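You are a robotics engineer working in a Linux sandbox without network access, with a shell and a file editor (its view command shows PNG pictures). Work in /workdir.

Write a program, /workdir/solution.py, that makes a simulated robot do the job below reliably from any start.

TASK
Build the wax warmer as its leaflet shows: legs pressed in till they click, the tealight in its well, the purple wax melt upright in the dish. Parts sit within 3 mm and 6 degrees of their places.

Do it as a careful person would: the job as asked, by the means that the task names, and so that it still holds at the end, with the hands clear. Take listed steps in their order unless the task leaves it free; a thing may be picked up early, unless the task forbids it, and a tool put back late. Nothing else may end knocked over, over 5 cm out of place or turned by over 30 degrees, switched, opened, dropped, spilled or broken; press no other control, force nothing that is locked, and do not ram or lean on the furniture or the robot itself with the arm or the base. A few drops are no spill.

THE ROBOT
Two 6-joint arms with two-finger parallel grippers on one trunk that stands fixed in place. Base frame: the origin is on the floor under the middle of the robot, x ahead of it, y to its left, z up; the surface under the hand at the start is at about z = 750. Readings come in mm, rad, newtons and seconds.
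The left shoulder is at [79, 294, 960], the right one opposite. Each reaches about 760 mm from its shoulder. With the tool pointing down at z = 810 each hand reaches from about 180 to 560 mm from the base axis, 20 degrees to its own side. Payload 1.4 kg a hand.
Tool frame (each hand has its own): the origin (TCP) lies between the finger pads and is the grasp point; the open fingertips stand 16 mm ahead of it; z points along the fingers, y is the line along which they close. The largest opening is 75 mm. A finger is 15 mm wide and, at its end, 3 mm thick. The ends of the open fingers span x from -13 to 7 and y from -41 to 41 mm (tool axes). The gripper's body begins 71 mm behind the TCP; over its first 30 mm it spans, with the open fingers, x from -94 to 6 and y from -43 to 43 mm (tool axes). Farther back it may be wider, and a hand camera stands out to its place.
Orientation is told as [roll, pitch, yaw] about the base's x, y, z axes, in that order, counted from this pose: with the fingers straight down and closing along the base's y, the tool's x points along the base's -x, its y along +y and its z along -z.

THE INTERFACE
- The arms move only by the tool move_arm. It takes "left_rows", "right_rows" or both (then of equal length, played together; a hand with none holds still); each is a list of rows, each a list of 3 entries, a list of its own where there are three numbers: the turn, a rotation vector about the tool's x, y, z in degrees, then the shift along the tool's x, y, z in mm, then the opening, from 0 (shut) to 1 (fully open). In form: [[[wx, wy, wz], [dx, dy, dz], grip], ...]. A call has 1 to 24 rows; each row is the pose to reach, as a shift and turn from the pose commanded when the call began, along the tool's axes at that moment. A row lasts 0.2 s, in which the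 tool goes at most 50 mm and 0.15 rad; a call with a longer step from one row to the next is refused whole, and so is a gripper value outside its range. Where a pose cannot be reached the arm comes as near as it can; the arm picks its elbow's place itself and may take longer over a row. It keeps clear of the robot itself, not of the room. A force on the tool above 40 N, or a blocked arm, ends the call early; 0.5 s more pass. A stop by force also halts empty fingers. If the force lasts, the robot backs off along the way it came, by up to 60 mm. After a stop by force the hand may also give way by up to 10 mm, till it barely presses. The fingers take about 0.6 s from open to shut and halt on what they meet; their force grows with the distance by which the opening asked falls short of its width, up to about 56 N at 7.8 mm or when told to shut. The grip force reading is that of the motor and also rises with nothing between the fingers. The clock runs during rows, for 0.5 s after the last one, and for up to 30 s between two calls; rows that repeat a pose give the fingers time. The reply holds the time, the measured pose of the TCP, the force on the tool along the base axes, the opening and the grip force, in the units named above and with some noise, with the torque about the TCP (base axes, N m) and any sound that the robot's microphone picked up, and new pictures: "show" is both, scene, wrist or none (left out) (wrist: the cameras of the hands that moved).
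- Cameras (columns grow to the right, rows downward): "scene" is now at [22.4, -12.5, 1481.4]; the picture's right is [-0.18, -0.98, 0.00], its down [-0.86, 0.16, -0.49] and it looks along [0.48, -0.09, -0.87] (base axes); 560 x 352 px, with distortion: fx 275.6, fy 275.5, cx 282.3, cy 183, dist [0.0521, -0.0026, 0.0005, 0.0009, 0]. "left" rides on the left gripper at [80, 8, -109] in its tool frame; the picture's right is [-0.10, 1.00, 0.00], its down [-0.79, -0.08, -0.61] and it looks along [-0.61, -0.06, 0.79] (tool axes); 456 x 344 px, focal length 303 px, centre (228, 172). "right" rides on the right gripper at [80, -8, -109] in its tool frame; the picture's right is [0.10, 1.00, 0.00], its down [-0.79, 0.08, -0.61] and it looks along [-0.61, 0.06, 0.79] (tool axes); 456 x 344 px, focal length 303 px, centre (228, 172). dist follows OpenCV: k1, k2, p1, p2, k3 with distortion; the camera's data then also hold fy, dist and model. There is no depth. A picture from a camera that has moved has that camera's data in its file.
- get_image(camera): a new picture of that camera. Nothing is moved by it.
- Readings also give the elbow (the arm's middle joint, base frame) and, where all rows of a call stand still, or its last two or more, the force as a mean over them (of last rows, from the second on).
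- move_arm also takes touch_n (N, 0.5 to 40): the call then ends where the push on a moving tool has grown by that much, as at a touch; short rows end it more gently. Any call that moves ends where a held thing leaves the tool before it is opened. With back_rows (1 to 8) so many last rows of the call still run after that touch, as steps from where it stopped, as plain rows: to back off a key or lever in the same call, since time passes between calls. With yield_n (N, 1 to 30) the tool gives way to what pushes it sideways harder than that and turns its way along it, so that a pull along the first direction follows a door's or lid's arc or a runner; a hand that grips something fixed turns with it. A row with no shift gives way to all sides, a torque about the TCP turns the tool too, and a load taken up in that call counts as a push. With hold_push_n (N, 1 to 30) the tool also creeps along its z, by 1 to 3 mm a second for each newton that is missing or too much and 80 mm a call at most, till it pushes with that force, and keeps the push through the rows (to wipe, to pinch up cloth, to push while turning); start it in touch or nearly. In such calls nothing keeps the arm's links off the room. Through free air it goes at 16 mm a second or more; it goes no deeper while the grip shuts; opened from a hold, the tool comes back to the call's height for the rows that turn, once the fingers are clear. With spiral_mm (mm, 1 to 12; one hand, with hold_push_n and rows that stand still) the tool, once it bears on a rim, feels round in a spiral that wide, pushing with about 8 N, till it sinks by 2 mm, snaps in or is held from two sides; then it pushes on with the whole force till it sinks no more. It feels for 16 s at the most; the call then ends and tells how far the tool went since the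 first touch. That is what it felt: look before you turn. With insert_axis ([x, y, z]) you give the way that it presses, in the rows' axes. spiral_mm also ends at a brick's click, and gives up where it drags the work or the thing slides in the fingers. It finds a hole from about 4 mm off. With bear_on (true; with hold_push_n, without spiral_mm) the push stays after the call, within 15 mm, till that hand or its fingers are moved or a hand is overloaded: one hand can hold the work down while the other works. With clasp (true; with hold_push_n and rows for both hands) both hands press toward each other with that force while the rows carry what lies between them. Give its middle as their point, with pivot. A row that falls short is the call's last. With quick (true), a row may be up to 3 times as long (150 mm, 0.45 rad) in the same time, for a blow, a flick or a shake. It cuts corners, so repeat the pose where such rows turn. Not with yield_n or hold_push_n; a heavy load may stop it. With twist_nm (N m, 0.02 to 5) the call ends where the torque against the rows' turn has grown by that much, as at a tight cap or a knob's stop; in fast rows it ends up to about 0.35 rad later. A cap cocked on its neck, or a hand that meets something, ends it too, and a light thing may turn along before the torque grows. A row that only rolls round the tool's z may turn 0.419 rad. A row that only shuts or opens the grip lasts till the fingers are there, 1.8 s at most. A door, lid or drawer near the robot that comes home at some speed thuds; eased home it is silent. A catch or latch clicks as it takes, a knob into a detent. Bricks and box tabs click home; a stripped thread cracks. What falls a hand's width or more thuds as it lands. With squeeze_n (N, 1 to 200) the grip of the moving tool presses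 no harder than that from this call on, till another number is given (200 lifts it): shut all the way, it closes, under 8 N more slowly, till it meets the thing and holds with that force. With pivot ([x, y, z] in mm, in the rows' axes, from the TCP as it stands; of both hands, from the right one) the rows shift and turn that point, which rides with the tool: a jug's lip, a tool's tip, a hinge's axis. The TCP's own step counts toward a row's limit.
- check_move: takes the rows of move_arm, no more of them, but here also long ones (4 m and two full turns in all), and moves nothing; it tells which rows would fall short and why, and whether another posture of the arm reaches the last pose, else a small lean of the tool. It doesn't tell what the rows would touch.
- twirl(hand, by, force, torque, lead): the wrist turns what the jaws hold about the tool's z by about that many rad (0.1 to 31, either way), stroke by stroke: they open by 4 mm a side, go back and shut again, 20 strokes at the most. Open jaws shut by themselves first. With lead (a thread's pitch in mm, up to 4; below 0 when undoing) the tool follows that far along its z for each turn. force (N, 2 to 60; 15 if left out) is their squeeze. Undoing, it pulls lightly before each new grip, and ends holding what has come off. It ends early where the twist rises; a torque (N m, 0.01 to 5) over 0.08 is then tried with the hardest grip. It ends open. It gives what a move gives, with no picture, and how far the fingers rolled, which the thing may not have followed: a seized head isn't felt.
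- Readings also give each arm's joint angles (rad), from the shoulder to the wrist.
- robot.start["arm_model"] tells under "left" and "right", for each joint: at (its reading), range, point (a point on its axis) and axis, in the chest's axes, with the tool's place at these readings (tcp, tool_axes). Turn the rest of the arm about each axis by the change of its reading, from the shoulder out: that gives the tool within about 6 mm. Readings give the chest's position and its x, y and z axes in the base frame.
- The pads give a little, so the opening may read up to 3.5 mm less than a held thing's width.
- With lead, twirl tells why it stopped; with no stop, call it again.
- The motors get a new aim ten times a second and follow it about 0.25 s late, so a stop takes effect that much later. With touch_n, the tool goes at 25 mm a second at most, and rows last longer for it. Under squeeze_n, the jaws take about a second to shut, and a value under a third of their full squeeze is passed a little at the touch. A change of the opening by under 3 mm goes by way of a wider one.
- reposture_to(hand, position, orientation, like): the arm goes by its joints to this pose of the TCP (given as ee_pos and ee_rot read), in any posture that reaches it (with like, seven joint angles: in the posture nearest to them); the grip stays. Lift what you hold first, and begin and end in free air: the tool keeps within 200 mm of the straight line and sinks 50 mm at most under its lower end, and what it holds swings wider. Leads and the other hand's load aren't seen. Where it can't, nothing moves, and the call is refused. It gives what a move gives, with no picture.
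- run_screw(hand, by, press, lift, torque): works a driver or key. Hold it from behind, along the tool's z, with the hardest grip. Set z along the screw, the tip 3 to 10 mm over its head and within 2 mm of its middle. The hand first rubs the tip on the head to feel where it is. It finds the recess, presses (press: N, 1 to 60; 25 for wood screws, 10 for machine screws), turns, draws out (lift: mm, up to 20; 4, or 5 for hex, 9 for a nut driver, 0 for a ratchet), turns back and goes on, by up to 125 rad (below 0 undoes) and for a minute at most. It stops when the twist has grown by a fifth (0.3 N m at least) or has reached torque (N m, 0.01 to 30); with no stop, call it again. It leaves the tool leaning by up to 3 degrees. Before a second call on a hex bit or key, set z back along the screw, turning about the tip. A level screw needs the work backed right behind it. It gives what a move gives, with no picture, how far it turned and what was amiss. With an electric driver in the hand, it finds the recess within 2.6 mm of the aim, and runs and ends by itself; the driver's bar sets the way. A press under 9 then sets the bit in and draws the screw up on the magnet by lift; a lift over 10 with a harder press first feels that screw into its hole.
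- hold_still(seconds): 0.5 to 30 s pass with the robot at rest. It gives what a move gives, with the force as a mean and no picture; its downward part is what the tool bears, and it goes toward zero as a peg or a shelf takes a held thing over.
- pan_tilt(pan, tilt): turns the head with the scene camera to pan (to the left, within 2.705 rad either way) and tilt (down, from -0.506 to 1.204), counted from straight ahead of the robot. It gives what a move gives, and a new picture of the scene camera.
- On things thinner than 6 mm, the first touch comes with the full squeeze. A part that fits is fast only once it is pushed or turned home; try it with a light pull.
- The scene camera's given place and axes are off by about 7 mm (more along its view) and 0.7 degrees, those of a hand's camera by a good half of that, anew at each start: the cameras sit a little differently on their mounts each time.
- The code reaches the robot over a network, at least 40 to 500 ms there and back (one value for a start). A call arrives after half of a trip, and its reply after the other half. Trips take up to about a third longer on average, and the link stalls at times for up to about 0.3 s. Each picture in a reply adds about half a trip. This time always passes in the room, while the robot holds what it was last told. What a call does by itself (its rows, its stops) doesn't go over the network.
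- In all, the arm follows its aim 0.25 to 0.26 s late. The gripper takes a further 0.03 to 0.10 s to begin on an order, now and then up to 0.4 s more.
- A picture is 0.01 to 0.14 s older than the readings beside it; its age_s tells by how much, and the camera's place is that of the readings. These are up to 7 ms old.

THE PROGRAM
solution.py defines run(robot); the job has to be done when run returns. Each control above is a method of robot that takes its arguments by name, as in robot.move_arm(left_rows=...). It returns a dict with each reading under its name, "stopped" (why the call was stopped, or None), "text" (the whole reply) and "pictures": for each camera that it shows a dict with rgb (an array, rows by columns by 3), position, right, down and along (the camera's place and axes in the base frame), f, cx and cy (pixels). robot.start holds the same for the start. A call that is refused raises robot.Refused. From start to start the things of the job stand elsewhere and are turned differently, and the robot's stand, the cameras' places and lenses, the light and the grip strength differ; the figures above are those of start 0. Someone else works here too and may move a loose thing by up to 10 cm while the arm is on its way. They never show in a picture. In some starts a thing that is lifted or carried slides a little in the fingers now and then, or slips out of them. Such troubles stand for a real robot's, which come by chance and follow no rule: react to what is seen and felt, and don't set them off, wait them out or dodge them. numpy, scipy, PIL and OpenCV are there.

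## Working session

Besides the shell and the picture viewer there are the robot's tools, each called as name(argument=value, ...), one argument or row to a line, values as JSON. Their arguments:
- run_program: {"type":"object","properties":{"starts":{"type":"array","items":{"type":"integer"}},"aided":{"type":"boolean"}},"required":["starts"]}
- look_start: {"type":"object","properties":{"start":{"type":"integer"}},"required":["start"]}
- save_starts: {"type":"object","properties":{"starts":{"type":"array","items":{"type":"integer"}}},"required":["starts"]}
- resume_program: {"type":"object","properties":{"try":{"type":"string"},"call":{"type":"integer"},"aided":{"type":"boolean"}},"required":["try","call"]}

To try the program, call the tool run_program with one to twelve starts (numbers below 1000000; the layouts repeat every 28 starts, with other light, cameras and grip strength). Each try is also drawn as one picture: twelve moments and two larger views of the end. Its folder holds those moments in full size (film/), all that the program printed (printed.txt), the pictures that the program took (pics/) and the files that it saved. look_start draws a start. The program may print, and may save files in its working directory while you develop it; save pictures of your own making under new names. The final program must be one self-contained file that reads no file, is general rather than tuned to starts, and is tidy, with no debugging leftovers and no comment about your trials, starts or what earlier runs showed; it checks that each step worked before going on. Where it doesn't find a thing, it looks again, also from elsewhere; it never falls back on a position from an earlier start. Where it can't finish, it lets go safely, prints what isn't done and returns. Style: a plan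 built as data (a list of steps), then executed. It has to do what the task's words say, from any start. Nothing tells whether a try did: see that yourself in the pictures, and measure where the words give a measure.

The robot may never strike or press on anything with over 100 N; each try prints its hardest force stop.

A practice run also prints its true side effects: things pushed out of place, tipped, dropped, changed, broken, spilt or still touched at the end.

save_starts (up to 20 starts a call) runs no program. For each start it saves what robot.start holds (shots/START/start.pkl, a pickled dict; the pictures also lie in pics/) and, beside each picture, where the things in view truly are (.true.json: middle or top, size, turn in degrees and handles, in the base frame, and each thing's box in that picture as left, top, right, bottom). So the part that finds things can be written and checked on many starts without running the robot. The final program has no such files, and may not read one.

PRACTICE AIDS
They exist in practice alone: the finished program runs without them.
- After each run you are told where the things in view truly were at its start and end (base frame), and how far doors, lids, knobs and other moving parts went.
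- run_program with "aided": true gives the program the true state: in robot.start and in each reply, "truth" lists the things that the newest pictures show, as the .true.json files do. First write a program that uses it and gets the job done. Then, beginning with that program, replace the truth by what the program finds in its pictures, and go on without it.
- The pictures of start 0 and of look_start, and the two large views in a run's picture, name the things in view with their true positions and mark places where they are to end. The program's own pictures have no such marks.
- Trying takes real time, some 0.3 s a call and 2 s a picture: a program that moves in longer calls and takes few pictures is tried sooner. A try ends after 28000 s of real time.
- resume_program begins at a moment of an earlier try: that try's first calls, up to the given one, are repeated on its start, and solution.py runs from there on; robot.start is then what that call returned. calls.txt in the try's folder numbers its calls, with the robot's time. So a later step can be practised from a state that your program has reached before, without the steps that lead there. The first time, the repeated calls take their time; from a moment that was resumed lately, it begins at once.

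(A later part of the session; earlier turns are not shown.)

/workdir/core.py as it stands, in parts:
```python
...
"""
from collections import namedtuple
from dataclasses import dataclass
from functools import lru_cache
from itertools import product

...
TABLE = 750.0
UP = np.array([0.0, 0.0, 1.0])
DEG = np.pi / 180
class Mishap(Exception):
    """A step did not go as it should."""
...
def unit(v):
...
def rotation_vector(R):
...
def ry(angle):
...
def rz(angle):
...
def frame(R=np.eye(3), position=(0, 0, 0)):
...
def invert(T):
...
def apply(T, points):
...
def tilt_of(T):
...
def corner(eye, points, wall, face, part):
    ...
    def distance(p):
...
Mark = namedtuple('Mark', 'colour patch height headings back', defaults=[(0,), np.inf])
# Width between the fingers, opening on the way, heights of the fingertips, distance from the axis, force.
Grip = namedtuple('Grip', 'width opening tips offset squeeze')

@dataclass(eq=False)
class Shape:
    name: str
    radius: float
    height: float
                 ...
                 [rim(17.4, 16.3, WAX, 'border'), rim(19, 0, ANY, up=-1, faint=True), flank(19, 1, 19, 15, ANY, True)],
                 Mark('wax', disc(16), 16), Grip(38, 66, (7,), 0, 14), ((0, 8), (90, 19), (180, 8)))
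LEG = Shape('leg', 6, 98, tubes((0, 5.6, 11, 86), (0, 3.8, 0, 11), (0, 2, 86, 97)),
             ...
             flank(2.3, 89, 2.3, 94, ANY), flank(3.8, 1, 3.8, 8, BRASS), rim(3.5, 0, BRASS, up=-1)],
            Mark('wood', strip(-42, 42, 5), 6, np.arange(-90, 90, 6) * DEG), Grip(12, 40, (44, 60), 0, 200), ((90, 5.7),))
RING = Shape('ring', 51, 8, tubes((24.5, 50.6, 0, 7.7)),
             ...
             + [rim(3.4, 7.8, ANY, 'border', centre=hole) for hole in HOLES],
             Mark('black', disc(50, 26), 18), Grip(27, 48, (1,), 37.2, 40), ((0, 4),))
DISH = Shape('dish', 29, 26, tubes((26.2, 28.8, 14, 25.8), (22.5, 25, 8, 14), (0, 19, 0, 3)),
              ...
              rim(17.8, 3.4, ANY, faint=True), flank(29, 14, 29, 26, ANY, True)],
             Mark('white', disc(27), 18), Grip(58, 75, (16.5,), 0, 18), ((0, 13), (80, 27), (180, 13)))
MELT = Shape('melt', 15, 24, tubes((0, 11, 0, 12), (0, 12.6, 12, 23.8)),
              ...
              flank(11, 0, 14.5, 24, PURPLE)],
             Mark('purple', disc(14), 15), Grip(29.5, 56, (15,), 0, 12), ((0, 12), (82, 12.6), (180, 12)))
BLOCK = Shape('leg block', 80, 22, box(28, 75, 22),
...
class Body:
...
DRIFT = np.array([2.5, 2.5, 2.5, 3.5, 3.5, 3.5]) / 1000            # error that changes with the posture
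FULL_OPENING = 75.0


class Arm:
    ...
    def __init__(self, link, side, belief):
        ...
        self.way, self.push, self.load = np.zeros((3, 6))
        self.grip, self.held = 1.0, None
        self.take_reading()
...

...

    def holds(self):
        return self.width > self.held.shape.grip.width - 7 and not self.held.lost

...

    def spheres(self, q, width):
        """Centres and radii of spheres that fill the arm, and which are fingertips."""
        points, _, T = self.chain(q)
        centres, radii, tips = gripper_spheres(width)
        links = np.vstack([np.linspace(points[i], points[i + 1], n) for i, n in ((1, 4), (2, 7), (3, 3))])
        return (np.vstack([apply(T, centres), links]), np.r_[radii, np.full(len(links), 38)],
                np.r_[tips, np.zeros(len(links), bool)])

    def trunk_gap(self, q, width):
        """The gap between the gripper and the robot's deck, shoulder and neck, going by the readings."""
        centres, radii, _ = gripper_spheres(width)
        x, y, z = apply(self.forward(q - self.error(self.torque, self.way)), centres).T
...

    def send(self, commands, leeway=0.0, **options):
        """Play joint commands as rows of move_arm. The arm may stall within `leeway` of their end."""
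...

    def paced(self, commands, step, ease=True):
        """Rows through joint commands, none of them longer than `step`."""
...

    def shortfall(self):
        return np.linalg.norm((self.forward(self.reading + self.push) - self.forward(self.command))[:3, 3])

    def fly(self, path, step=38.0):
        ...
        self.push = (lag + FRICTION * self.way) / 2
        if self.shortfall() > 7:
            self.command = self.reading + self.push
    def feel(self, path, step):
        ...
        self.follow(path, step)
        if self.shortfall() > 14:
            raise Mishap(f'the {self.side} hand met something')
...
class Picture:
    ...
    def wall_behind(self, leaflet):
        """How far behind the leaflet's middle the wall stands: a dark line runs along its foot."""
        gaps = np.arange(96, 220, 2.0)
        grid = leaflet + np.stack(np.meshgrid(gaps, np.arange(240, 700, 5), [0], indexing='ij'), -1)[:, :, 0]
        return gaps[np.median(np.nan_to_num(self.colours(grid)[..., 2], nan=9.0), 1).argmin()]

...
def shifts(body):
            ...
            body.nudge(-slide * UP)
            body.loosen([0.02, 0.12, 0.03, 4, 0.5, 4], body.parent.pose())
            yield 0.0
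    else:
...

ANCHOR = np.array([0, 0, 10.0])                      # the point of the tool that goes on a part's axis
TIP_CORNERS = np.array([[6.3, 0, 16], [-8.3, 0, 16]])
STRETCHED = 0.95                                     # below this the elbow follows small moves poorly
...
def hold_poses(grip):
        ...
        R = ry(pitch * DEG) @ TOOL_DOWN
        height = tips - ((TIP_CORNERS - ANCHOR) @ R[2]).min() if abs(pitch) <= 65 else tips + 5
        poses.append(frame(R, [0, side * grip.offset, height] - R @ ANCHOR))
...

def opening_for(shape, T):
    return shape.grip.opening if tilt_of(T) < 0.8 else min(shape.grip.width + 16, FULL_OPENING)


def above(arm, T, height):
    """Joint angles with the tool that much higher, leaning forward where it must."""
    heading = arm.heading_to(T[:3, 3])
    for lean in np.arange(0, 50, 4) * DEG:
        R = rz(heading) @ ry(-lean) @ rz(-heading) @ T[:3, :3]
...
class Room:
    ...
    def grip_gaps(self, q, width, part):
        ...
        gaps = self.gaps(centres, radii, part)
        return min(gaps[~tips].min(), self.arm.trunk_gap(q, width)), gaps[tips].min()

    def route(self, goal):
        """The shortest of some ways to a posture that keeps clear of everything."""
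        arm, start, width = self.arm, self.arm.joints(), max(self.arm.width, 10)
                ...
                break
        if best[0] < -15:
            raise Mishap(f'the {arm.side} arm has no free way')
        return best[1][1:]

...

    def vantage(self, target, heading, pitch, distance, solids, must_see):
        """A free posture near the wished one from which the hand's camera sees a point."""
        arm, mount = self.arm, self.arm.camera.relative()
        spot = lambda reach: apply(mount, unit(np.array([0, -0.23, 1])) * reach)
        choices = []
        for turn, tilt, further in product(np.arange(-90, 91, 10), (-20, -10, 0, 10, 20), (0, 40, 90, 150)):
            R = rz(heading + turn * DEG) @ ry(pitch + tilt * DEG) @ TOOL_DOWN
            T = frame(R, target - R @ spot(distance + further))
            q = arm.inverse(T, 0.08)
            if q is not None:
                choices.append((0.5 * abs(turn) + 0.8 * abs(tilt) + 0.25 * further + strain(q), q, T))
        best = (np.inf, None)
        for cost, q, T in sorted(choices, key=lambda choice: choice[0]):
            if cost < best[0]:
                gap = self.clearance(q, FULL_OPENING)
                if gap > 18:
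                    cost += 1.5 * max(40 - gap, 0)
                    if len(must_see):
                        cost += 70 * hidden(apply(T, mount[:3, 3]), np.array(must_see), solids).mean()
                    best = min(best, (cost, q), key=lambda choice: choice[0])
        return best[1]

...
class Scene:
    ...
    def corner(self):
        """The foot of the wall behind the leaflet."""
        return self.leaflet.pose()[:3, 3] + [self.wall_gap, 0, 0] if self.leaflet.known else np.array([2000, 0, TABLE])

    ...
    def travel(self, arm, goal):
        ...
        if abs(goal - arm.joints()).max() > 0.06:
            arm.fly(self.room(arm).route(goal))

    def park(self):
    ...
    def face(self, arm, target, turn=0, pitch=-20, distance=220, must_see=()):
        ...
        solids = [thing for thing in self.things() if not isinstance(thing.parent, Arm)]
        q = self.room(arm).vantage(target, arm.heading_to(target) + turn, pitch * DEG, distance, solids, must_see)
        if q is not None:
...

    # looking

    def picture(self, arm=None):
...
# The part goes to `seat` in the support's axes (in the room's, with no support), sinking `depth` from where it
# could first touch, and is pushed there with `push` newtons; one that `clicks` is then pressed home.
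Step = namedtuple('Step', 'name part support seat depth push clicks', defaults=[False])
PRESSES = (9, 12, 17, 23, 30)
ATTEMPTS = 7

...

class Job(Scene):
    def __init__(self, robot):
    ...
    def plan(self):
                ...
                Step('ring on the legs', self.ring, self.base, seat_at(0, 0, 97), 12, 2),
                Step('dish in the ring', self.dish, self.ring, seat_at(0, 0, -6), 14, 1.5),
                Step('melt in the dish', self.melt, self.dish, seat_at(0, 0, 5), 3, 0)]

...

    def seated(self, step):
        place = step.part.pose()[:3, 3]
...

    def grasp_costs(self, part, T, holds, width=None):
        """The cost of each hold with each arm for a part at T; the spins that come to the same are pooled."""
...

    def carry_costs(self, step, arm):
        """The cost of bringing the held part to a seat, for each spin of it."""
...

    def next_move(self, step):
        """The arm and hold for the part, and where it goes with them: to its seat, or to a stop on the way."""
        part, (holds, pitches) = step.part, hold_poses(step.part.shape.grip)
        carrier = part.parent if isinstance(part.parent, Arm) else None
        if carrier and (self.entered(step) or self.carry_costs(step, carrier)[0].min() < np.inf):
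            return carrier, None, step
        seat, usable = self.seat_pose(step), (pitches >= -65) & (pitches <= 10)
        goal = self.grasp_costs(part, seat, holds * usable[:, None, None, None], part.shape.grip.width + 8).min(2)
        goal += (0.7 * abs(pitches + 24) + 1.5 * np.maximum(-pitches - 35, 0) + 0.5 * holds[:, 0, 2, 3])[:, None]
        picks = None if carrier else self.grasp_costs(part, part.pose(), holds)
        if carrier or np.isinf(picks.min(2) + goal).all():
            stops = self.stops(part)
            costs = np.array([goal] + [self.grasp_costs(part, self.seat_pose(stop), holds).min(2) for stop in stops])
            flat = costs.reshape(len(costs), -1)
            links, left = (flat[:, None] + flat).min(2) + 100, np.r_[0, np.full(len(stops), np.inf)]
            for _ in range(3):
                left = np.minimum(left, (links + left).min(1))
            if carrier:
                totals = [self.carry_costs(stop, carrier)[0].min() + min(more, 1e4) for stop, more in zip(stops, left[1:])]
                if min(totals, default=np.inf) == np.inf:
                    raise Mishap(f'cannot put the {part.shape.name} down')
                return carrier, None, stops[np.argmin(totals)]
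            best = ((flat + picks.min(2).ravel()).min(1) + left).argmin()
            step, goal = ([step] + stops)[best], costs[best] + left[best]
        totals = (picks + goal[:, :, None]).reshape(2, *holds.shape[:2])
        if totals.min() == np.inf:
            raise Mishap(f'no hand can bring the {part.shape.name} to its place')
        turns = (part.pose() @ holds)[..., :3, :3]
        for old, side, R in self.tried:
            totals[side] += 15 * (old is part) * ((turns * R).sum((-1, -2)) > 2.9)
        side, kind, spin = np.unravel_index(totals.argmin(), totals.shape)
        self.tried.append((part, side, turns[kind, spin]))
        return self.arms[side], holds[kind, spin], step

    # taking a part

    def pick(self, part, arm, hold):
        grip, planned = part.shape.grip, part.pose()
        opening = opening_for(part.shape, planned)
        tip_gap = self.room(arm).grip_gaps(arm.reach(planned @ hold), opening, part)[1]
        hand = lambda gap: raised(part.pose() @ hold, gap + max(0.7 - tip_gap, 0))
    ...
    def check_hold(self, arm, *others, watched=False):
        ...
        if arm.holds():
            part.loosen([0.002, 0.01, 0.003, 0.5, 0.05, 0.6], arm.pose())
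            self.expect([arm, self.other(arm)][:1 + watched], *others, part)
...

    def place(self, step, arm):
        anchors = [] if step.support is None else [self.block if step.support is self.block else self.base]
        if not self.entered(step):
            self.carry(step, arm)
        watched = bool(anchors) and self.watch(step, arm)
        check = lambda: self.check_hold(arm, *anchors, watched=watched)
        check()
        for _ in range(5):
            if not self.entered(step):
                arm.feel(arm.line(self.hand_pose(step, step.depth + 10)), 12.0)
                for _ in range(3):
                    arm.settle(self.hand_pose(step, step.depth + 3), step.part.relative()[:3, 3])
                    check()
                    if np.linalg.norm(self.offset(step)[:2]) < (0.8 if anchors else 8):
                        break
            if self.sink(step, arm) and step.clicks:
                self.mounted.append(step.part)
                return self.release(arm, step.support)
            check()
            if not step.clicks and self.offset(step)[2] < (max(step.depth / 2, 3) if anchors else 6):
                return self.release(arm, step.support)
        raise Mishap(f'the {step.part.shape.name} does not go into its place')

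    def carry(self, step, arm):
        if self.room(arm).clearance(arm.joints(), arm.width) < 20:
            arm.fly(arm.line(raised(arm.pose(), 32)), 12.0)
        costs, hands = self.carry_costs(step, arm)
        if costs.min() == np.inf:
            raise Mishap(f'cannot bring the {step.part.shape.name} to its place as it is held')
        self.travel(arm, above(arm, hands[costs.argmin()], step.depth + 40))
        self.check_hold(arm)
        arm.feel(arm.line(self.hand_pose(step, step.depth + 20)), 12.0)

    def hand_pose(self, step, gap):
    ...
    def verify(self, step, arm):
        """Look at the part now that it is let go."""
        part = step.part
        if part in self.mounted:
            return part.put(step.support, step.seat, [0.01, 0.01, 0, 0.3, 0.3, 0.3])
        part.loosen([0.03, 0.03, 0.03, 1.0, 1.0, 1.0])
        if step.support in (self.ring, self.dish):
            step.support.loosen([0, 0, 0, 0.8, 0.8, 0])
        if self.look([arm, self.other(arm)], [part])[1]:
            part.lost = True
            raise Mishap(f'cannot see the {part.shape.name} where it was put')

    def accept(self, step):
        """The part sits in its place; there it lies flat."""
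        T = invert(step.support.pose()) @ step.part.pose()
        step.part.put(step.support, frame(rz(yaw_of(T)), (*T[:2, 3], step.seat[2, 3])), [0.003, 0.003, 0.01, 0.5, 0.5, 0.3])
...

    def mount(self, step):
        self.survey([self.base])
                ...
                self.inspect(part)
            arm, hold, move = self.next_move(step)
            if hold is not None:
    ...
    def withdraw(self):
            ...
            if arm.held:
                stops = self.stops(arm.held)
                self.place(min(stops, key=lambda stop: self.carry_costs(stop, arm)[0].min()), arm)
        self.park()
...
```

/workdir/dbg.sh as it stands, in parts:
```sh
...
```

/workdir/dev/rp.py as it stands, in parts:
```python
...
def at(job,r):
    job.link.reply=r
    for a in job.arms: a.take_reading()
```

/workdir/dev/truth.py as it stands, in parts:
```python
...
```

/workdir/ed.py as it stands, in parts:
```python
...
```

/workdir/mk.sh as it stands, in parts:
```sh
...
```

View /workdir/v/a.png

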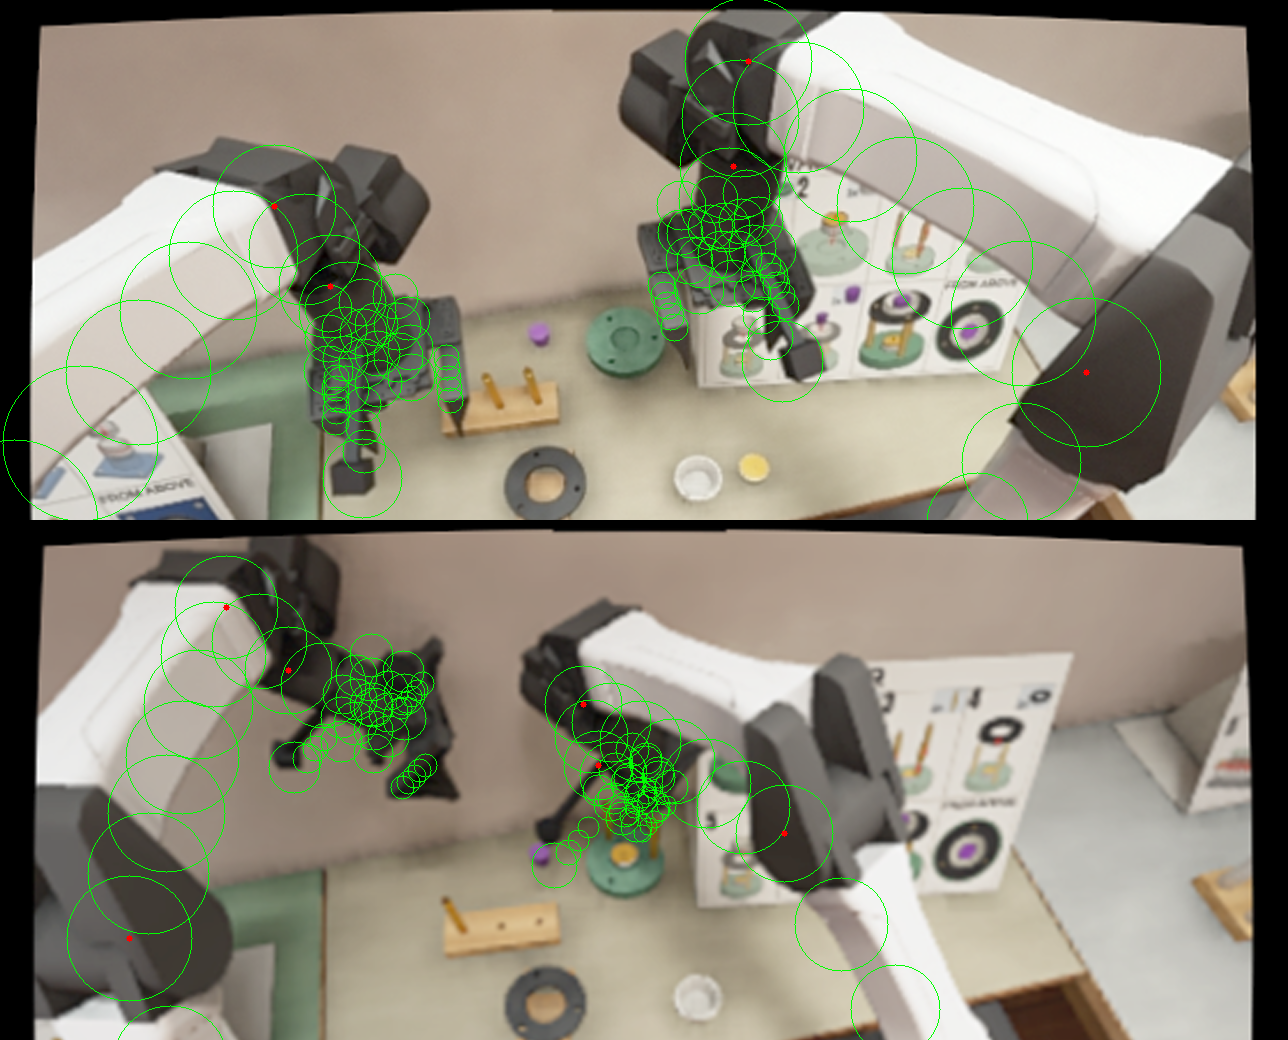

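```bash
cd /workdir; rm -rf src_v2; cp -r src src_v2; cat > /tmp/e1.py <<'EOF'
import sys; sys.path.insert(0,'/workdir')
from ed import *
# ---- arm model
span('d', "    def spheres(self, q, width):", "    def trunk_gap", '''    def spheres(self, q, width):
        """Centres and radii of spheres that fill the arm, and which are fingertips."""
        (_, shoulder, elbow, bend, wrist, _), axes, T = self.chain(q)
        centres, radii, tips = gripper_spheres(width)
        crook = elbow + 0.24 * np.cross(bend - elbow, axes[2])
        motor = wrist + 50 * self.sign * axes[4] + 0.15 * (bend - wrist)
        links = np.vstack([np.linspace(shoulder, elbow, 4), np.linspace(crook, bend, 7), (bend + wrist) / 2, wrist, motor])
        return (np.vstack([apply(T, centres), links]), np.r_[radii, np.full(len(links) - 1, 38), 44],
                np.r_[tips, np.zeros(len(links), bool)])

''')
sub('d', "FULL_OPENING = 75.0\n", "FULL_OPENING = 75.0\nANCHOR = np.array([0, 0, 10.0])                                    # the point of the tool that goes on a part's axis\n")
sub('f', "ANCHOR = np.array([0, 0, 10.0])                      # the point of the tool that goes on a part's axis\n", "")
sub('d', "    def holds(self):", '''    def grip_axes(self):
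        """A frame between the fingertips: y along the line of closing, z as nearly upward as that allows."""
        T = self.pose()
        x = unit(np.cross(T[:3, 1], UP))
        return frame(np.column_stack([x, T[:3, 1], np.cross(x, T[:3, 1])]), apply(T, ANCHOR))

    def holds(self):''')
span('d', "    def send(self, commands", "    def paced", '''    def play(self, commands, **options):
        """Play joint commands as the rows of one call. Returns why it was cut short, if it was."""
        steps = [invert(self.forward(self.command)) @ self.forward(q) for q in commands]
        rows = [[(rotation_vector(T[:3, :3]) / DEG).tolist(), T[:3, 3].tolist(), self.grip] for T in steps]
        reply = self.link.call('move_arm', **{f'{self.side}_rows': rows}, **options)
        self.command = commands[-1]
        stop = reply['stopped'] or ('out of reach' if 'out of reach' in reply['text'] else None)
        if stop:
            self.command, self.load = self.reading + self.push, np.zeros(6)
            self.take_reading()
        return stop

    def send(self, commands, leeway=0.0, **options):
        """Play joint commands. The arm may stall within `leeway` of their end; if it leans on something, it goes back."""
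        trail = [self.command]
        for first in range(0, len(commands), 24):
            trail += commands[first:first + 24]
            stop = self.play(trail[first + 1:], **options)
            if re.search(f'the {self.side} [a-z ]+ leant on', self.link.reply['text']):
                self.bumps += 1
                reached = abs(np.array(trail) - self.reading).max(1).argmin()
                self.play(self.paced(trail[reached::-1][:12], 25.0)[:24])
                raise Mishap(f'the {self.side} arm touched something')
            if stop:
                if 'blocked' not in stop or self.shortfall(commands[-1]) > leeway:
                    raise Mishap(f'the {self.side} arm was {stop}')
                return

''')
sub('d', """    def shortfall(self):
        return np.linalg.norm((self.forward(self.reading + self.push) - self.forward(self.command))[:3, 3])""",
"""    def shortfall(self, command):
        return np.linalg.norm((self.forward(self.reading + self.push) - self.forward(command))[:3, 3])""")
sub('d', "if self.shortfall() > 7:", "if self.shortfall(self.command) > 7:")
sub('d', "if self.shortfall() > 14:", "if self.shortfall(self.command) > 14:")
sub('d', "self.grip, self.held = 1.0, None", "self.grip, self.held, self.bumps = 1.0, None, 0")
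sub('a', "from collections import namedtuple", "import re\nfrom collections import namedtuple")
sub('g', """        return self.leaflet.pose()[:3, 3] + [self.wall_gap, 0, 0] if self.leaflet.known else np.array([2000, 0, TABLE])""",
"""        if not self.leaflet.known:
            return np.array([2000, 0, TABLE])
        return self.leaflet.pose()[:3, 3] + [self.wall_gap - min(15 * sum(arm.bumps for arm in self.arms), 30), 0, 0]""")
sub('g', '''"""The foot of the wall behind the leaflet."""''', '''"""The foot of the wall behind the leaflet; it is taken to be nearer once an arm has touched something."""''')
# ---- slide prior
sub('e', "body.loosen([0.02, 0.12, 0.03, 4, 0.5, 4], body.parent.pose())\n            yield 0.0", "body.loosen([0.015, 0.12, 0.015, 1.2, 0.2, 4], body.parent.grip_axes())\n            yield -0.5")
sub('h', "part.loosen([0.002, 0.01, 0.003, 0.5, 0.05, 0.6], arm.pose())", "part.loosen([0.002, 0.01, 0.003, 0.25, 0.05, 0.6], arm.grip_axes())")
EOF
python3 /tmp/e1.py; ./mk.sh; python3 dev/arm_overlay.py >/dev/null; grep -n "blocked" runs/02[2-4]*/dbg.txt | cut -c1-220 | head -20; grep -c "leant" runs/0*/dbg.txt | grep -v ":0"
```

```text
runs/022_start11/dbg.txt:272:  #243 r n3 p [ 564.6 -228.1  825. ] F [ 2  0 -3] w 10.6 stopped in row 3 (right hand): the arm was blocked; the commanded pose is now the measured one ['heard: snap']
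runs/022_start7/dbg.txt:355:  #350 r n5 p [290.2 222.4 831.3] F [-1 -1 -1] w 26.7 stopped in row 5 (right hand): the arm was blocked; the commanded pose is now the measured one 
runs/022_start7/dbg.txt:356:MISHAP the right arm was stopped in row 5 (right hand): the arm was blocked; the commanded pose is now the measured one
runs/022_start7/dbg.txt:358:  #351 r n7 p [287.1 215.4 886.9] F [-1  0 -2] w 26.7 stopped in row 7 (right hand): the arm was blocked; the commanded pose is now the measured one 
runs/022_start7/dbg.txt:359:MISHAP the right arm was stopped in row 7 (right hand): the arm was blocked; the commanded pose is now the measured one
runs/024_start11/dbg.txt:187:  #187 r n3 p [ 544.3 -164.4  829.1] F [ 1  0 -2] w 11.0 stopped in row 3 (right hand): the arm was blocked; the commanded pose is now the measured one ['heard: snap']
runs/024_start12/dbg.txt:202:  #202 r n3 p [ 522.9 -101.2  831.4] F [ 0  0 -1] w 10.8 stopped in row 3 (right hand): the arm was blocked; the commanded pose is now the measured one ['heard: snap']
runs/024_start12/dbg.txt:253:  #252 l n3 p [ 483.3 -165.8  855.6] F [0 0 0] w 11.1 stopped in row 3 (left hand): the arm was blocked; the commanded pose is now the measured one ['heard: snap']
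runs/024_start17/dbg.txt:158:  #158 l n16 p [525.9 102.7 998.8] F [-1  1  1] w 74.8 stopped in row 13 (left hand): the arm was blocked; the commanded pose is now the measured one ['the left forearm leant on something, up
runs/024_start17/dbg.txt:159:MISHAP the left arm was stopped in row 13 (left hand): the arm was blocked; the commanded pose is now the measured one
runs/024_start17/dbg.txt:207:  #197 l n18 p [522.  103.1 980.4] F [-3  1 -1] w 74.8 stopped in row 3 (left hand): the arm was blocked (forearm on something outside); the commanded pose is now the measured one ['the left 
runs/024_start17/dbg.txt:208:MISHAP the left arm was stopped in row 3 (left hand): the arm was blocked (forearm on something outside); the commanded pose is now the measured one
runs/024_start17/dbg.txt:20
```

View /workdir/v/a.png

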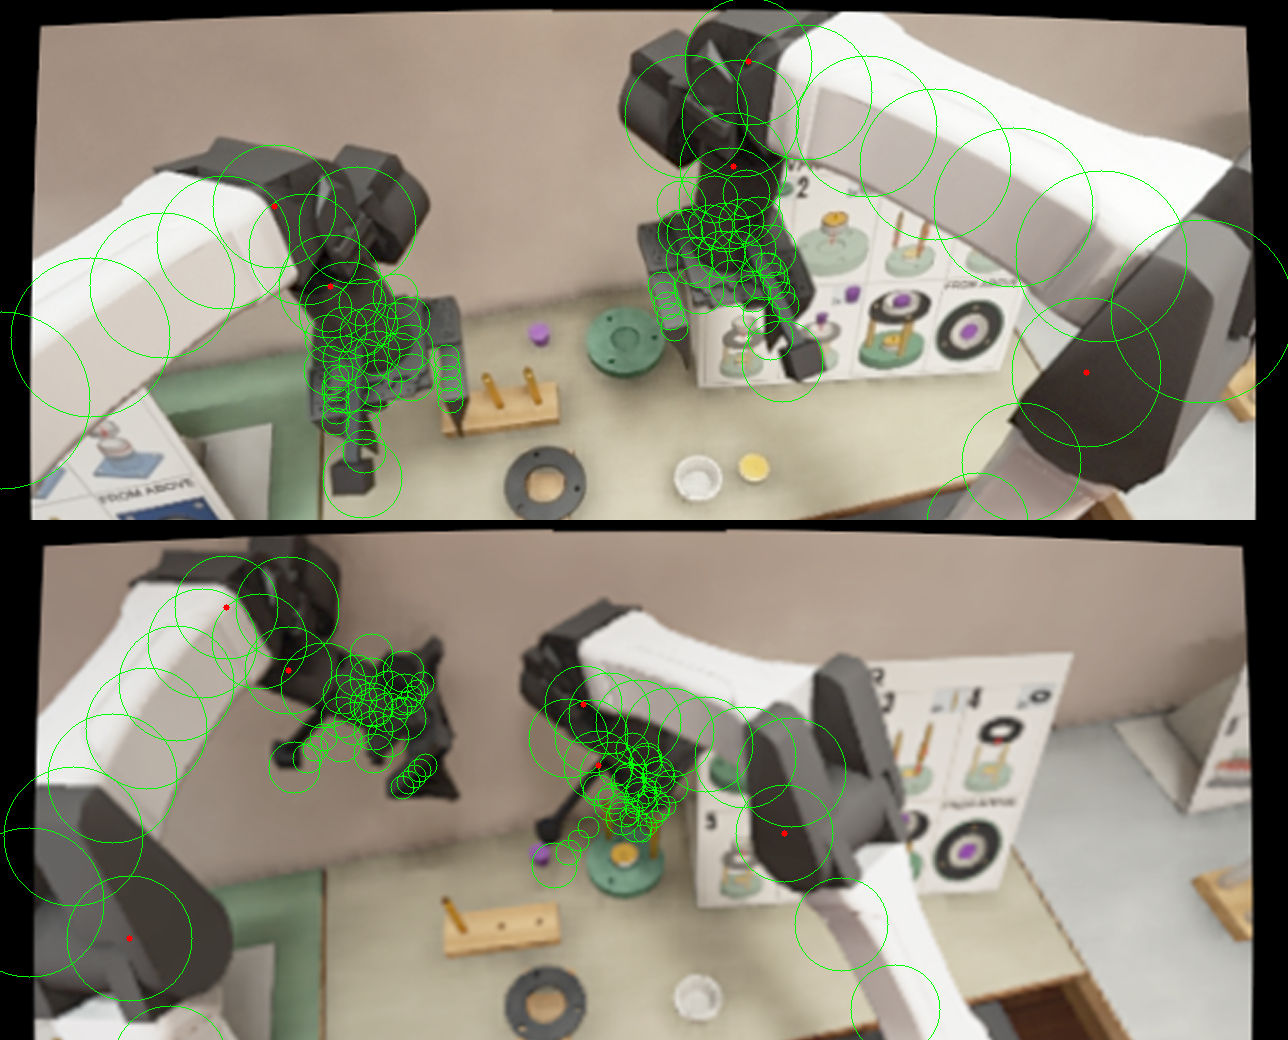

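```bash
cd /workdir; python3 - <<'EOF'
from ed import *
sub('d',"motor = wrist + 50 * self.sign","motor = wrist + 56 * self.sign")
EOF
./mk.sh; cat > /tmp/w.py <<'EOF'
import sys; sys.path.insert(0,'/workdir/dev')
from rp import *
from truth import layout
for run in sorted(glob.glob('/workdir/runs/02[24]*')):
    run=run.split('/')[-1]
    try: REC=load(run)
    except Exception as e: continue
    job=Job(Fake(REC))
    r=[r for n,kw,r in REC if n=='get_image' and kw['camera']=='scene'][0]
    at(job,r); data=r['pictures']['scene']; job.head.local=camera_pose(data)
    p=Picture(data,job.head,job.arms)
    for th in job.untouched[:2]: job.locate(p,th)
    T={}
    for n,kw,r in REC:
        if isinstance(r,dict):
            for t in r.get('truth',[]): T.setdefault(t['name'],t['centre'])
    w=T['ball mould leaflet'][0]+203 if 'ball mould leaflet' in T else T['pin block'][0]+411 if 'pin block' in T else np.nan
    print(run,'est %.0f'%job.corner()[0],'true %.0f'%w,'base err %.0f'%(job.base.pose()[0,3]-T['warmer base'][0]),'leaflet err %.0f'%(job.leaflet.pose()[0,3]-T['wax warmer leaflet'][0]), 'wall-base %.0f'%(w-T['warmer base'][0]))
EOF
python3 /tmp/w.py
```

```text
Traceback (most recent call last):
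  File "/tmp/w.py", line 10, in <module>
    at(job,r); data=r['pictures']['scene']; job.head.local=camera_pose(data)
    ~~^^^^^^^
  File "/workdir/dev/rp.py", line 17, in at
    for a in job.arms: a.take_reading()
                       ~~~~~~~~~~~~~~^^
  File "/workdir/core.py", line 472, in take_reading
    before, self.reading = self.reading, self.read()
                                         ~~~~~~~~~^^
  File "/workdir/core.py", line 466, in read
    q = np.delete(np.array(self.link.reply[f'{self.side}_joint angles'], float), 2)
                           ~~~~~~~~~~~~~~~^^^^^^^^^^^^^^^^^^^^^^^^^^^^^
KeyError: 'left_joint angles'
```

```bash
cd /workdir; sed -i "s/    job.link.reply=r/    if 'left_joint angles' not in r: return\n    job.link.reply=r/" dev/rp.py; python3 - <<'EOF'
s=open('/tmp/w.py').read()
s=s.replace("    r=[r for n,kw,r in REC if n=='get_image' and kw['camera']=='scene'][0]\n    at(job,r);","    i=[i for i,(n,kw,r) in enumerate(REC) if n=='get_image' and kw['camera']=='scene'][0]; r=REC[i][2]\n    at(job,REC[i-1][2]);")
open('/tmp/w.py','w').write(s)
EOF
python3 /tmp/w.py
```

```text
022_start10 est 645 true 642 base err -9 leaflet err -8 wall-base 193
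022_start11 est 700 true 692 base err -2 leaflet err -4 wall-base 155
022_start12 est 759 true 742 base err 6 leaflet err 8 wall-base 214
022_start3 est 730 true 742 base err -16 leaflet err -12 wall-base 253
022_start6 est 549 true 541 base err -3 leaflet err -2 wall-base 109
022_start7 est 652 true 641 base err -1 leaflet err -1 wall-base 115
022_start8 est 648 true 641 base err 2 leaflet err 4 wall-base 174
022_start9 est 693 true 692 base err -6 leaflet err 1 wall-base 224
024_start10 est 645 true 642 base err -9 leaflet err -8 wall-base 193
024_start11 est 700 true 692 base err -2 leaflet err -4 wall-base 155
024_start12 est 759 true 742 base err 6 leaflet err 8 wall-base 214
024_start13 est 600 true 592 base err -4 leaflet err -2 wall-base 108
024_start15 est 659 true 642 base err 5 leaflet err 7 wall-base 289
024_start17 est 606 true 591 base err 2 leaflet err 2 wall-base 94
024_start6 est 549 true 541 base err -3 leaflet err -2 wall-base 109
024_start7 est 651 true 641 base err -1 leaflet err -2 wall-base 115
```

```bash
cd /workdir; cat > /tmp/e2.py <<'EOF'
import sys; sys.path.insert(0,'/workdir')
from ed import *
sub('e', '''a dark line runs along its foot."""''', '''a dark line runs along it, just above its foot."""''')
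sub('e', "nan=9.0), 1).argmin()]", "nan=9.0), 1).argmin()] - 11")
sub('e', "gaps = np.arange(96, 220, 2.0)", "gaps = np.arange(104, 220, 2.0)")
# ---- grips
span('b', "# Width between the fingers", "\n\n\n@dataclass", '''# Width between the fingers, opening on the way, heights of the fingertips on an upright part and on a tipped one,
# distance from the axis, force.
Grip = namedtuple('Grip', 'width opening tips waist offset squeeze')''')
sub('b', "Grip(38, 66, (7,), 0, 14)", "Grip(38, 66, (7,), 8, 0, 14)")
sub('b', "Grip(12, 40, (44, 60), 0, 200)", "Grip(12, 40, (44, 60), 52, 0, 200)")
sub('b', "Grip(27, 48, (1,), 37.2, 40)", "Grip(27, 48, (1,), 4, 37.2, 40)")
sub('b', "Grip(58, 75, (16.5,), 0, 18)", "Grip(58, 75, (16.5,), 19, 0, 18)")
sub('b', "Grip(29.5, 56, (15,), 0, 12)", "Grip(29.5, 56, (15,), 13, 0, 12)")
sub('f', "else tips + 5", "else grip.waist")
span('f', "def opening_for(shape, T):", "def above(", '''def opening_for(shape, T):
    """How far to open the fingers for a part at T: less between the walls of the dish, or for one on its side."""
    if shape is MELT and T[2, 3] > TABLE + 60:
        return shape.grip.width + 6
    return shape.grip.opening if tilt_of(T) < 0.8 else min(shape.grip.width + 16, FULL_OPENING)


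''')
sub('f', "self.arm.trunk_gap(q, width)), gaps[tips].min()", "self.arm.trunk_gap(q, width) - 4), gaps[tips].min()")
# ---- routes and vantage points
sub('f', '''"""The shortest of some ways to a posture that keeps clear of everything."""''', '''"""The shortest of some ways to a posture that keeps clear of everything, or None."""''')
sub('f', """        if best[0] < -15:
            raise Mishap(f'the {arm.side} arm has no free way')
        return best[1][1:]""", """        return best[1][1:] if best[0] > -15 else None""")
span('f', "    def vantage(self", "\n\n\n", '''    def vantage(self, target, heading, pitch, distance, solids, must_see):
        """The way to a free posture near the wished one from which the hand's camera sees a point, or None."""
        arm, mount = self.arm, self.arm.camera.relative()
        choices = []
        for turn, tilt, further in product(np.arange(-90, 91, 10), (-20, -10, 0, 10, 20), (0, 40, 90, 150)):
            R = rz(heading + turn * DEG) @ ry(pitch + tilt * DEG) @ TOOL_DOWN
            T = frame(R, target - R @ apply(mount, unit(np.array([0, -0.23, 1])) * (distance + further)))
            q = arm.inverse(T, 0.08)
            gap = 0 if q is None else self.clearance(q, FULL_OPENING)
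            if gap > 18:
                cost = 0.5 * abs(turn) + 0.8 * abs(tilt) + 0.25 * further + strain(q) + 1.5 * max(40 - gap, 0)
                if len(must_see):
                    cost += 70 * hidden(apply(T, mount[:3, 3]), np.array(must_see), solids).mean()
                choices.append((cost, q))
        postures = [q for _, q in sorted(choices, key=lambda choice: choice[0])]
        while postures:
            route = self.route(postures[0])
            if route:
                return route
            postures = [q for q in postures if abs(q - postures[0]).max() > 0.45]
        return None''')
sub('g', """            arm.fly(self.room(arm).route(goal))
""", """            route = self.room(arm).route(goal)
            if not route:
                raise Mishap(f'the {arm.side} arm has no free way')
            arm.fly(route)
""")
span('g', "        q = self.room(arm).vantage(", "\n    # looking", '''        if arm.grip < 1:
            arm.set_opening(FULL_OPENING)
        route = self.room(arm).vantage(target, arm.heading_to(target) + turn, pitch * DEG, distance, solids, must_see)
        if route:
            arm.fly(route)
        return bool(route)
''')
# ---- the plan
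sub('h', """# could first touch, and is pushed there with `push` newtons; one that `clicks` is then pressed home.""",
"""# could first touch. It is pushed there with `push` newtons, or with none just set down; one that `clicks` is then
# pressed home.""")
sub('h', "seat_at(0, 0, -6), 14, 1.5)", "seat_at(0, 0, -6), 14, 0)")
sub('h', "seat_at(0, 0, 5), 3, 0)", "seat_at(0, 0, 5), 21, 0)")
sub('h', "ATTEMPTS = 7", "ATTEMPTS = 8")
span('h', "    def seated(self, step):", "    def grasp_costs", '''    def seated(self, step, tolerance):
        place = step.part.pose()[:3, 3]
        off_axis = max(np.linalg.norm((place - thing.pose()[:3, 3])[:2]) for thing in (step.support, self.base))
        return off_axis < tolerance and abs(self.offset(step)[2]) < 2.5 and self.upright(step)

    # choosing a grasp

    def stops(self, part):
        """Lists of places to put a part down and take it anew: its block, else on the table, upright at best.

        A part that cannot be turned all the way is let go leaning, and tips the rest by itself.
        """
        shape, spots = part.shape, []
        if shape is LEG:
            yield [Step('leg put back', part, self.block, slot, 11, 2) for slot in self.vacant(self.block, SLOTS, part)]
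        grid = self.corner() + list(product(range(-330, -130, 20), range(0, 640, 20), [10]))
        free = np.min([thing.distance(grid) for thing in self.things() if thing is not part], 0)
        for i in np.argsort(0.1 * abs(grid[:, 0] - 330) - free):
            if free[i] > max(shape.radius, shape.height / 2) + 12 and len(spots) < 4:
                if all(np.linalg.norm(grid[i] - spot) > 110 for spot in spots):
                    spots.append(grid[i])
        for (tilt, height), lean in product(shape.rests[:2], (0, 12, 25)):
            middle = TABLE + height * np.cos(lean * DEG) + shape.radius * np.sin(lean * DEG)
            headings = np.arange(0, 360 if tilt + lean else 1, 30) * DEG
            yield [Step(f'{shape.name} put down', part, None, shape.lying(heading, tilt + lean, [*spot[:2], middle]), 4, 0)
                   for spot, heading in product(spots, headings)]

''')
span('h', "    def next_move(self, step):", "    # taking a part", '''    def next_move(self, step):
        """The arm and hold for the part, and where it goes with them: to its seat, or to a stop on the way."""
        part, (holds, pitches) = step.part, hold_poses(step.part.shape.grip)
        carrier = part.parent if isinstance(part.parent, Arm) else None
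        if carrier and (self.entered(step) or self.carry_costs(step, carrier)[0].min() < np.inf):
            return carrier, None, step
        usable = (pitches >= -65) & (pitches <= 10)
        goal = self.grasp_costs(part, self.seat_pose(step), holds, usable, part.shape.grip.width + 8).min(2)
        goal += (0.7 * abs(pitches + 24) + 1.5 * np.maximum(-pitches - 35, 0) + 0.5 * holds[:, 0, 2, 3])[:, None]

        def onward(stop):
            """The cost of going on from a stop, if the part stands there."""
            T = self.seat_pose(stop)
            return (self.grasp_costs(part, T, holds, usable).min(2) + goal).min() if tilt_of(T) < 0.01 else 0

        if carrier:
            return carrier, None, self.put_down(carrier, onward)
        picks = self.grasp_costs(part, part.pose(), holds, np.ones(len(holds), bool)) + self.repeats(part, holds)
        possible = np.isfinite(picks).any((0, 2, 3))
        for moves in chain([[step]], self.stops(part)):
            arrivals = [goal if move is step else self.grasp_costs(part, self.seat_pose(move), holds, possible).min(2)
                        + onward(move) for move in moves]
            totals = np.array([picks + arrival[:, :, None] for arrival in arrivals]).reshape(-1, 2, *holds.shape[:2])
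            if np.isfinite(totals).any():
                move, side, kind, spin = np.unravel_index(totals.argmin(), totals.shape)
                self.tried.append((part, side, (part.pose() @ holds[kind, spin])[:3, :3]))
                return self.arms[side], holds[kind, spin], moves[move]
        raise Mishap(f'no hand can bring the {part.shape.name} to its place')

    def repeats(self, part, holds):
        """An added cost for holds like those that were tried on the part before."""
        costs, turns = np.zeros((2, *holds.shape[:2])), (part.pose() @ holds)[..., :3, :3]
        for old, side, R in self.tried:
            costs[side] += 15 * (old is part) * ((turns * R).sum((-1, -2)) > 2.9)
        return pooled(part, costs)

    def put_down(self, arm, onward=lambda stop: 0):
        """The best stop for the part that an arm holds."""
        for stops in self.stops(arm.held):
            costs = [self.carry_costs(stop, arm)[0].min() + min(onward(stop), 1e4) for stop in stops]
            if np.isfinite(costs).any():
                return stops[np.argmin(costs)]
        raise Mishap(f'cannot put the {arm.held.shape.name} down')

''')
span('h', "    def grasp_costs", "    def carry_costs", '''    def grasp_costs(self, part, T, holds, kinds, width=None):
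        """The cost of each hold of some kinds, with each arm, for a part at T."""
        slack = 0.5 if tilt_of(T) < 0.1 else 5.0
        costs = np.full((2, *holds.shape[:2]), np.inf)
        for side, arm in enumerate(self.arms):
            costs[side, kinds] = self.room(arm).hold_costs(part, T @ holds[kinds], width or opening_for(part.shape, T), slack)
        return pooled(part, costs)

''')
sub('h', "class Job(Scene):", '''def pooled(part, costs):
    """Costs by arm and kind of hold, with the spins that come to the same for the part along an axis of their own."""
    return costs.reshape(*costs.shape[:2], 3 if part.shape.keyed else len(SPINS), -1)


class Job(Scene):''')
sub('a', "from itertools import product", "from itertools import chain, product")
span('h', "    def place(self, step, arm):", "    def carry(self", '''    def place(self, step, arm):
        anchors = [] if step.support is None else [self.block if step.support is self.block else self.base]
        if not self.entered(step):
            self.carry(step, arm)
        watched = bool(anchors) and self.watch(step, arm)

        def check():
            self.check_hold(arm, *anchors, watched=watched)

        def centre(gap, step_length):
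            arm.feel(arm.line(self.hand_pose(step, gap + 7)), step_length)
            for _ in range(3):
                arm.settle(self.hand_pose(step, gap), step.part.relative()[:3, 3])
                check()
                if np.linalg.norm(self.offset(step)[:2]) < (0.8 if anchors else 8):
                    return

        check()
        for _ in range(5):
            if not self.entered(step):
                centre(step.depth + 3, 12.0)
            if not step.push:
                centre(0.7, 5.0)
            elif self.sink(step, arm) and step.clicks:
                self.mounted.append(step.part)
                return self.release(arm, step.support)
            else:
                check()
            if not step.clicks and self.offset(step)[2] < (max(step.depth / 2, 3) if step.push else 4):
                return self.release(arm, step.support)
        raise Mishap(f'the {step.part.shape.name} does not go into its place')

''')
sub('h', """        part.loosen([0.03, 0.03, 0.03, 1.0, 1.0, 1.0])
""", """        if step.support is None:
            part.lost = True
            return
        part.loosen([0.03, 0.03, 0.03, 1.0, 1.0, 1.0])
""")
span('h', "        part = step.part\n        if not part.known:", "            arm, hold, move", '''        part = step.part
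        for _ in range(6):
            if part in self.mounted:
                return
            if not part.known:
                self.find(part, self.homes(step))
            if not isinstance(part.parent, Arm):
                tries = sum(old is part for old, _, _ in self.tried)
                if not step.clicks and self.seated(step, min(2.0 + 0.25 * tries, 3.0)):
                    return self.accept(step)
                self.park()
                self.inspect(part)
''')
sub('h', "    def mount(self, step):", '''    def homes(self, step):
        """The supports and seats that the part of a step may be found in."""
        if step.clicks:
            return [(self.block, slot) for slot in self.vacant(self.block, SLOTS, step.part)] + [(self.base, step.seat)]
        return [(self.rest, seat_at(0, 0, 14))] * (step.part is self.ring) + [(step.support, step.seat)]

    def mount(self, step):''')
sub('h', """                stops = self.stops(arm.held)
                self.place(min(stops, key=lambda stop: self.carry_costs(stop, arm)[0].min()), arm)""", """                self.place(self.put_down(arm), arm)""")
EOF
python3 /tmp/e2.py; ./mk.sh; cat dev/plans.py
```

```text
# offline: the grasp chosen for each step in each layout, from true poses
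import sys,time; sys.path.insert(0,'/workdir/dev')
from rp import *
import truth
START=pickle.load(open('/workdir/shots/0/start.pkl','rb'))
class F:
    Refused=RuntimeError; start=START
def setup(n, shift=(0,0)):
    job=Job(F); tr={t['name']:t for t in truth.layout(n)}
    for a in job.arms: a.reading=a.command=a.park.copy()
    names={'wax warmer leaflet':(job.leaflet,90),'warmer base':(job.base,0),'leg block':(job.block,90),'dish ring':(job.ring,0),'warmer dish':(job.dish,0),'beeswax tealight':(job.tealight,0),'wax melt':(job.melt,0)}
    for k,(b,dy) in names.items():
        t=tr.get(k)
        if t is None: return None
        b.put(None,frame(rz((t['yaw']+dy)*DEG),(t['centre'][0]+shift[0],t['centre'][1]+shift[1],t['foot_top_z'][0])),np.zeros(6))
    pb=tr.get('pin block') or tr.get('wick pin')
    job.wall_gap=max(pb['centre'][0]+411-tr['wax warmer leaflet']['centre'][0],96) if pb else 100
    return job
def go(n,shift=(0,0)):
    job=setup(n,shift)
    if not job: print(n,'incomplete'); return
    out=[]
    for step in job.plan():
        step=job.complete(step); job.disturb(step.part)
        try:
            arm,hold,move=job.next_move(step); H=step.part.pose()@hold; q=arm.inverse(H)
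            out.append(f"{'' if move is step else 'VIA '}{arm.side[0]}{-round(np.arctan2(hold[2,0],-hold[2,2])/DEG)} e{q[2]:.1f} g{min(job.room(arm).grip_gaps(q,opening_for(step.part.shape,step.part.pose()),step.part)[0],99):.0f}")
        except Mishap as m: out.append('FAIL')
        step.part.put(step.support,step.seat,np.zeros(6)); job.mounted.append(step.part)
    print(n,shift,' | '.join(out),flush=True)
if __name__=='__main__':
    for n in map(int,sys.argv[1:]): go(n)
```

```bash
cd /workdir; ./dbg.sh 024_start7 | grep -v "^ #" | head -30; for r in runs/02[24]*; do echo $r $(grep "pic #" $r/dbg.txt | sed -n 2,7p | grep -o "[lrs] base[^)]*)" | tr '\n' ' '); done; python3 show.py 024_start7 2.5 3 24:130,30,330,190 29:130,30,330,190 51:130,30,330,190 56:130,30,330,190 61:130,30,330,190 14:130,30,330,190
```

```text
 pic #0 l left(106 100 d6.9)
 pic #0 r right(104 100 d4.3)
survey cpu 1
 pic #5 s [white 0.61] leafl(33 100 d8.4) [green 0.99] base(35 100 d5.3) base(77 100 d1.7) [wood 0.88] leg b(11 100 d0.2) [black 0.86] ring(49 100 d1.7) [white 1.00] dish
calibrate cpu 10
 pic #10 l base(137 99 d11.4)
 pic #14 l base(146 98 d1.2)
 pic #18 l base(144 94 d1.6)
 pic #24 r base(95 51 d52.8) base!(137 39 d0.0)
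 pic #28 r base!(139 14 d0.0)
MISHAP the base is not where it was
back_off cpu 17
survey cpu 17
 pic #32 s base(77 100 d2.9) leg b(10 100 d0.1) ring(90 85 d1.3) dish(36 90 d0.0) teali(16 86 d0.1) melt(16 100 d0.3)
calibrate cpu 17
 pic #37 l base(137 98 d0.7)
 pic #41 l base(146 98 d1.7)
 pic #45 l base(144 97 d1.2)
 pic #51 r base(137 70 d6.2)
 pic #55 r base!(120 24 d0.0)
MISHAP the base is not where it was
back_off cpu 23
survey cpu 24
 pic #59 s base(77 100 d0.1) leg b(10 90 d0.0) ring(90 89 d0.2) dish(36 90 d0.1) teali(16 86 d0.1) melt(16 100 d0.1)
calibrate cpu 24
 pic #64 l base(137 100 d0.9)
 pic #68 l base(146 98 d1.0)
 pic #72 l base(144 95 d1.1)
 pic #78 r base(136 69 d2.6)
 pic #82 r base(120 69 d3.6)
runs/022_start10 l base(136 100 d5.8) l base(143 100 d3.1) l base(145 97 d2.9) r base(135 100 d12.3)
runs/022_start11 l base(141 93 d31.8) l base(145 95 d1.1) l base(146 98 d1.5) r base(139 98 d20.4)
runs/022_start12 l base(140 96 d18.2) l base(144 99 d1.2) l base(146 94 d1.7) r base(137 100 d12.8)
runs/022_start3 l base(137 100 d28.3) l base(144 99 d1.1) l base(144 98 d2.2) r base(138 100 d18.6)
runs/022_start6 l base(138 100 d7.2) l base(145 98 d2.0) l base(144 91 d2.2) r base(126 99 d14.5)
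runs/022_start7 l base(138 100 d10.7) l base(146 98 d0.9) l base(145 93 d1.4) r base(94 44 d52.7)
runs/022_start8 l base(139 98 d11.3) l base(145 98 d1.8) l base(144 96 d3.5) r base(137 98 d11.1)
runs/022_start9 l base(141 98 d14.9) l base(146 98 d1.2) l base(146 94 d2.9) r base(137 99 d13.7)
runs/024_start10 l base(136 100 d5.9) l base(143 98 d3.3) l base(145 98 d2.8) r base(135 100 d12.5)
runs/024_start11 l base(140 95 d32.8) l base(145 98 d0.9) l base(146 99 d1.9) r base(139 98 d21.4)
runs/024_start12 l base(140 97 d17.2) l base(144 99 d1.7) l base(147 94 d1.2) r base(137 99 d12.7)
runs/024_start13 l base(138 100 d7.5) l base(144 99 d3.8) l base(145 98 d2.0) r base(136 99 d18.7)
runs/024_start15 l base(138 100 d12.1) l base(144 99 d1.0) l base(144 97 d2.2) r base(136 99 d16.2)
runs/024_start17 l base(139 100 d13.8) l base(144 99 d0.8) l base(144 96 d2.4) r base(137 100 d20.0)
runs/024_start6 l base(136 98 d7.6) l base(145 100 d1.6) l base(144 94 d1.8) r base(126 99 d14.4)
runs/024_start7 l base(137 99 d11.4) l base(146 98 d1.2) l base(144 94 d1.6) r base(95 51 d52.8)Traceback (most recent call last):
  File "/workdir/show.py", line 8, in <module>
    n,*crop=a.split(':'); n=int(n); r=REC[n][2]; c=list(r['pictures'].values())[0]
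                                                   ~~~~~~~~~~~~~~~~~~~~~~~~~~~~^^^
IndexError: list index out of range
```

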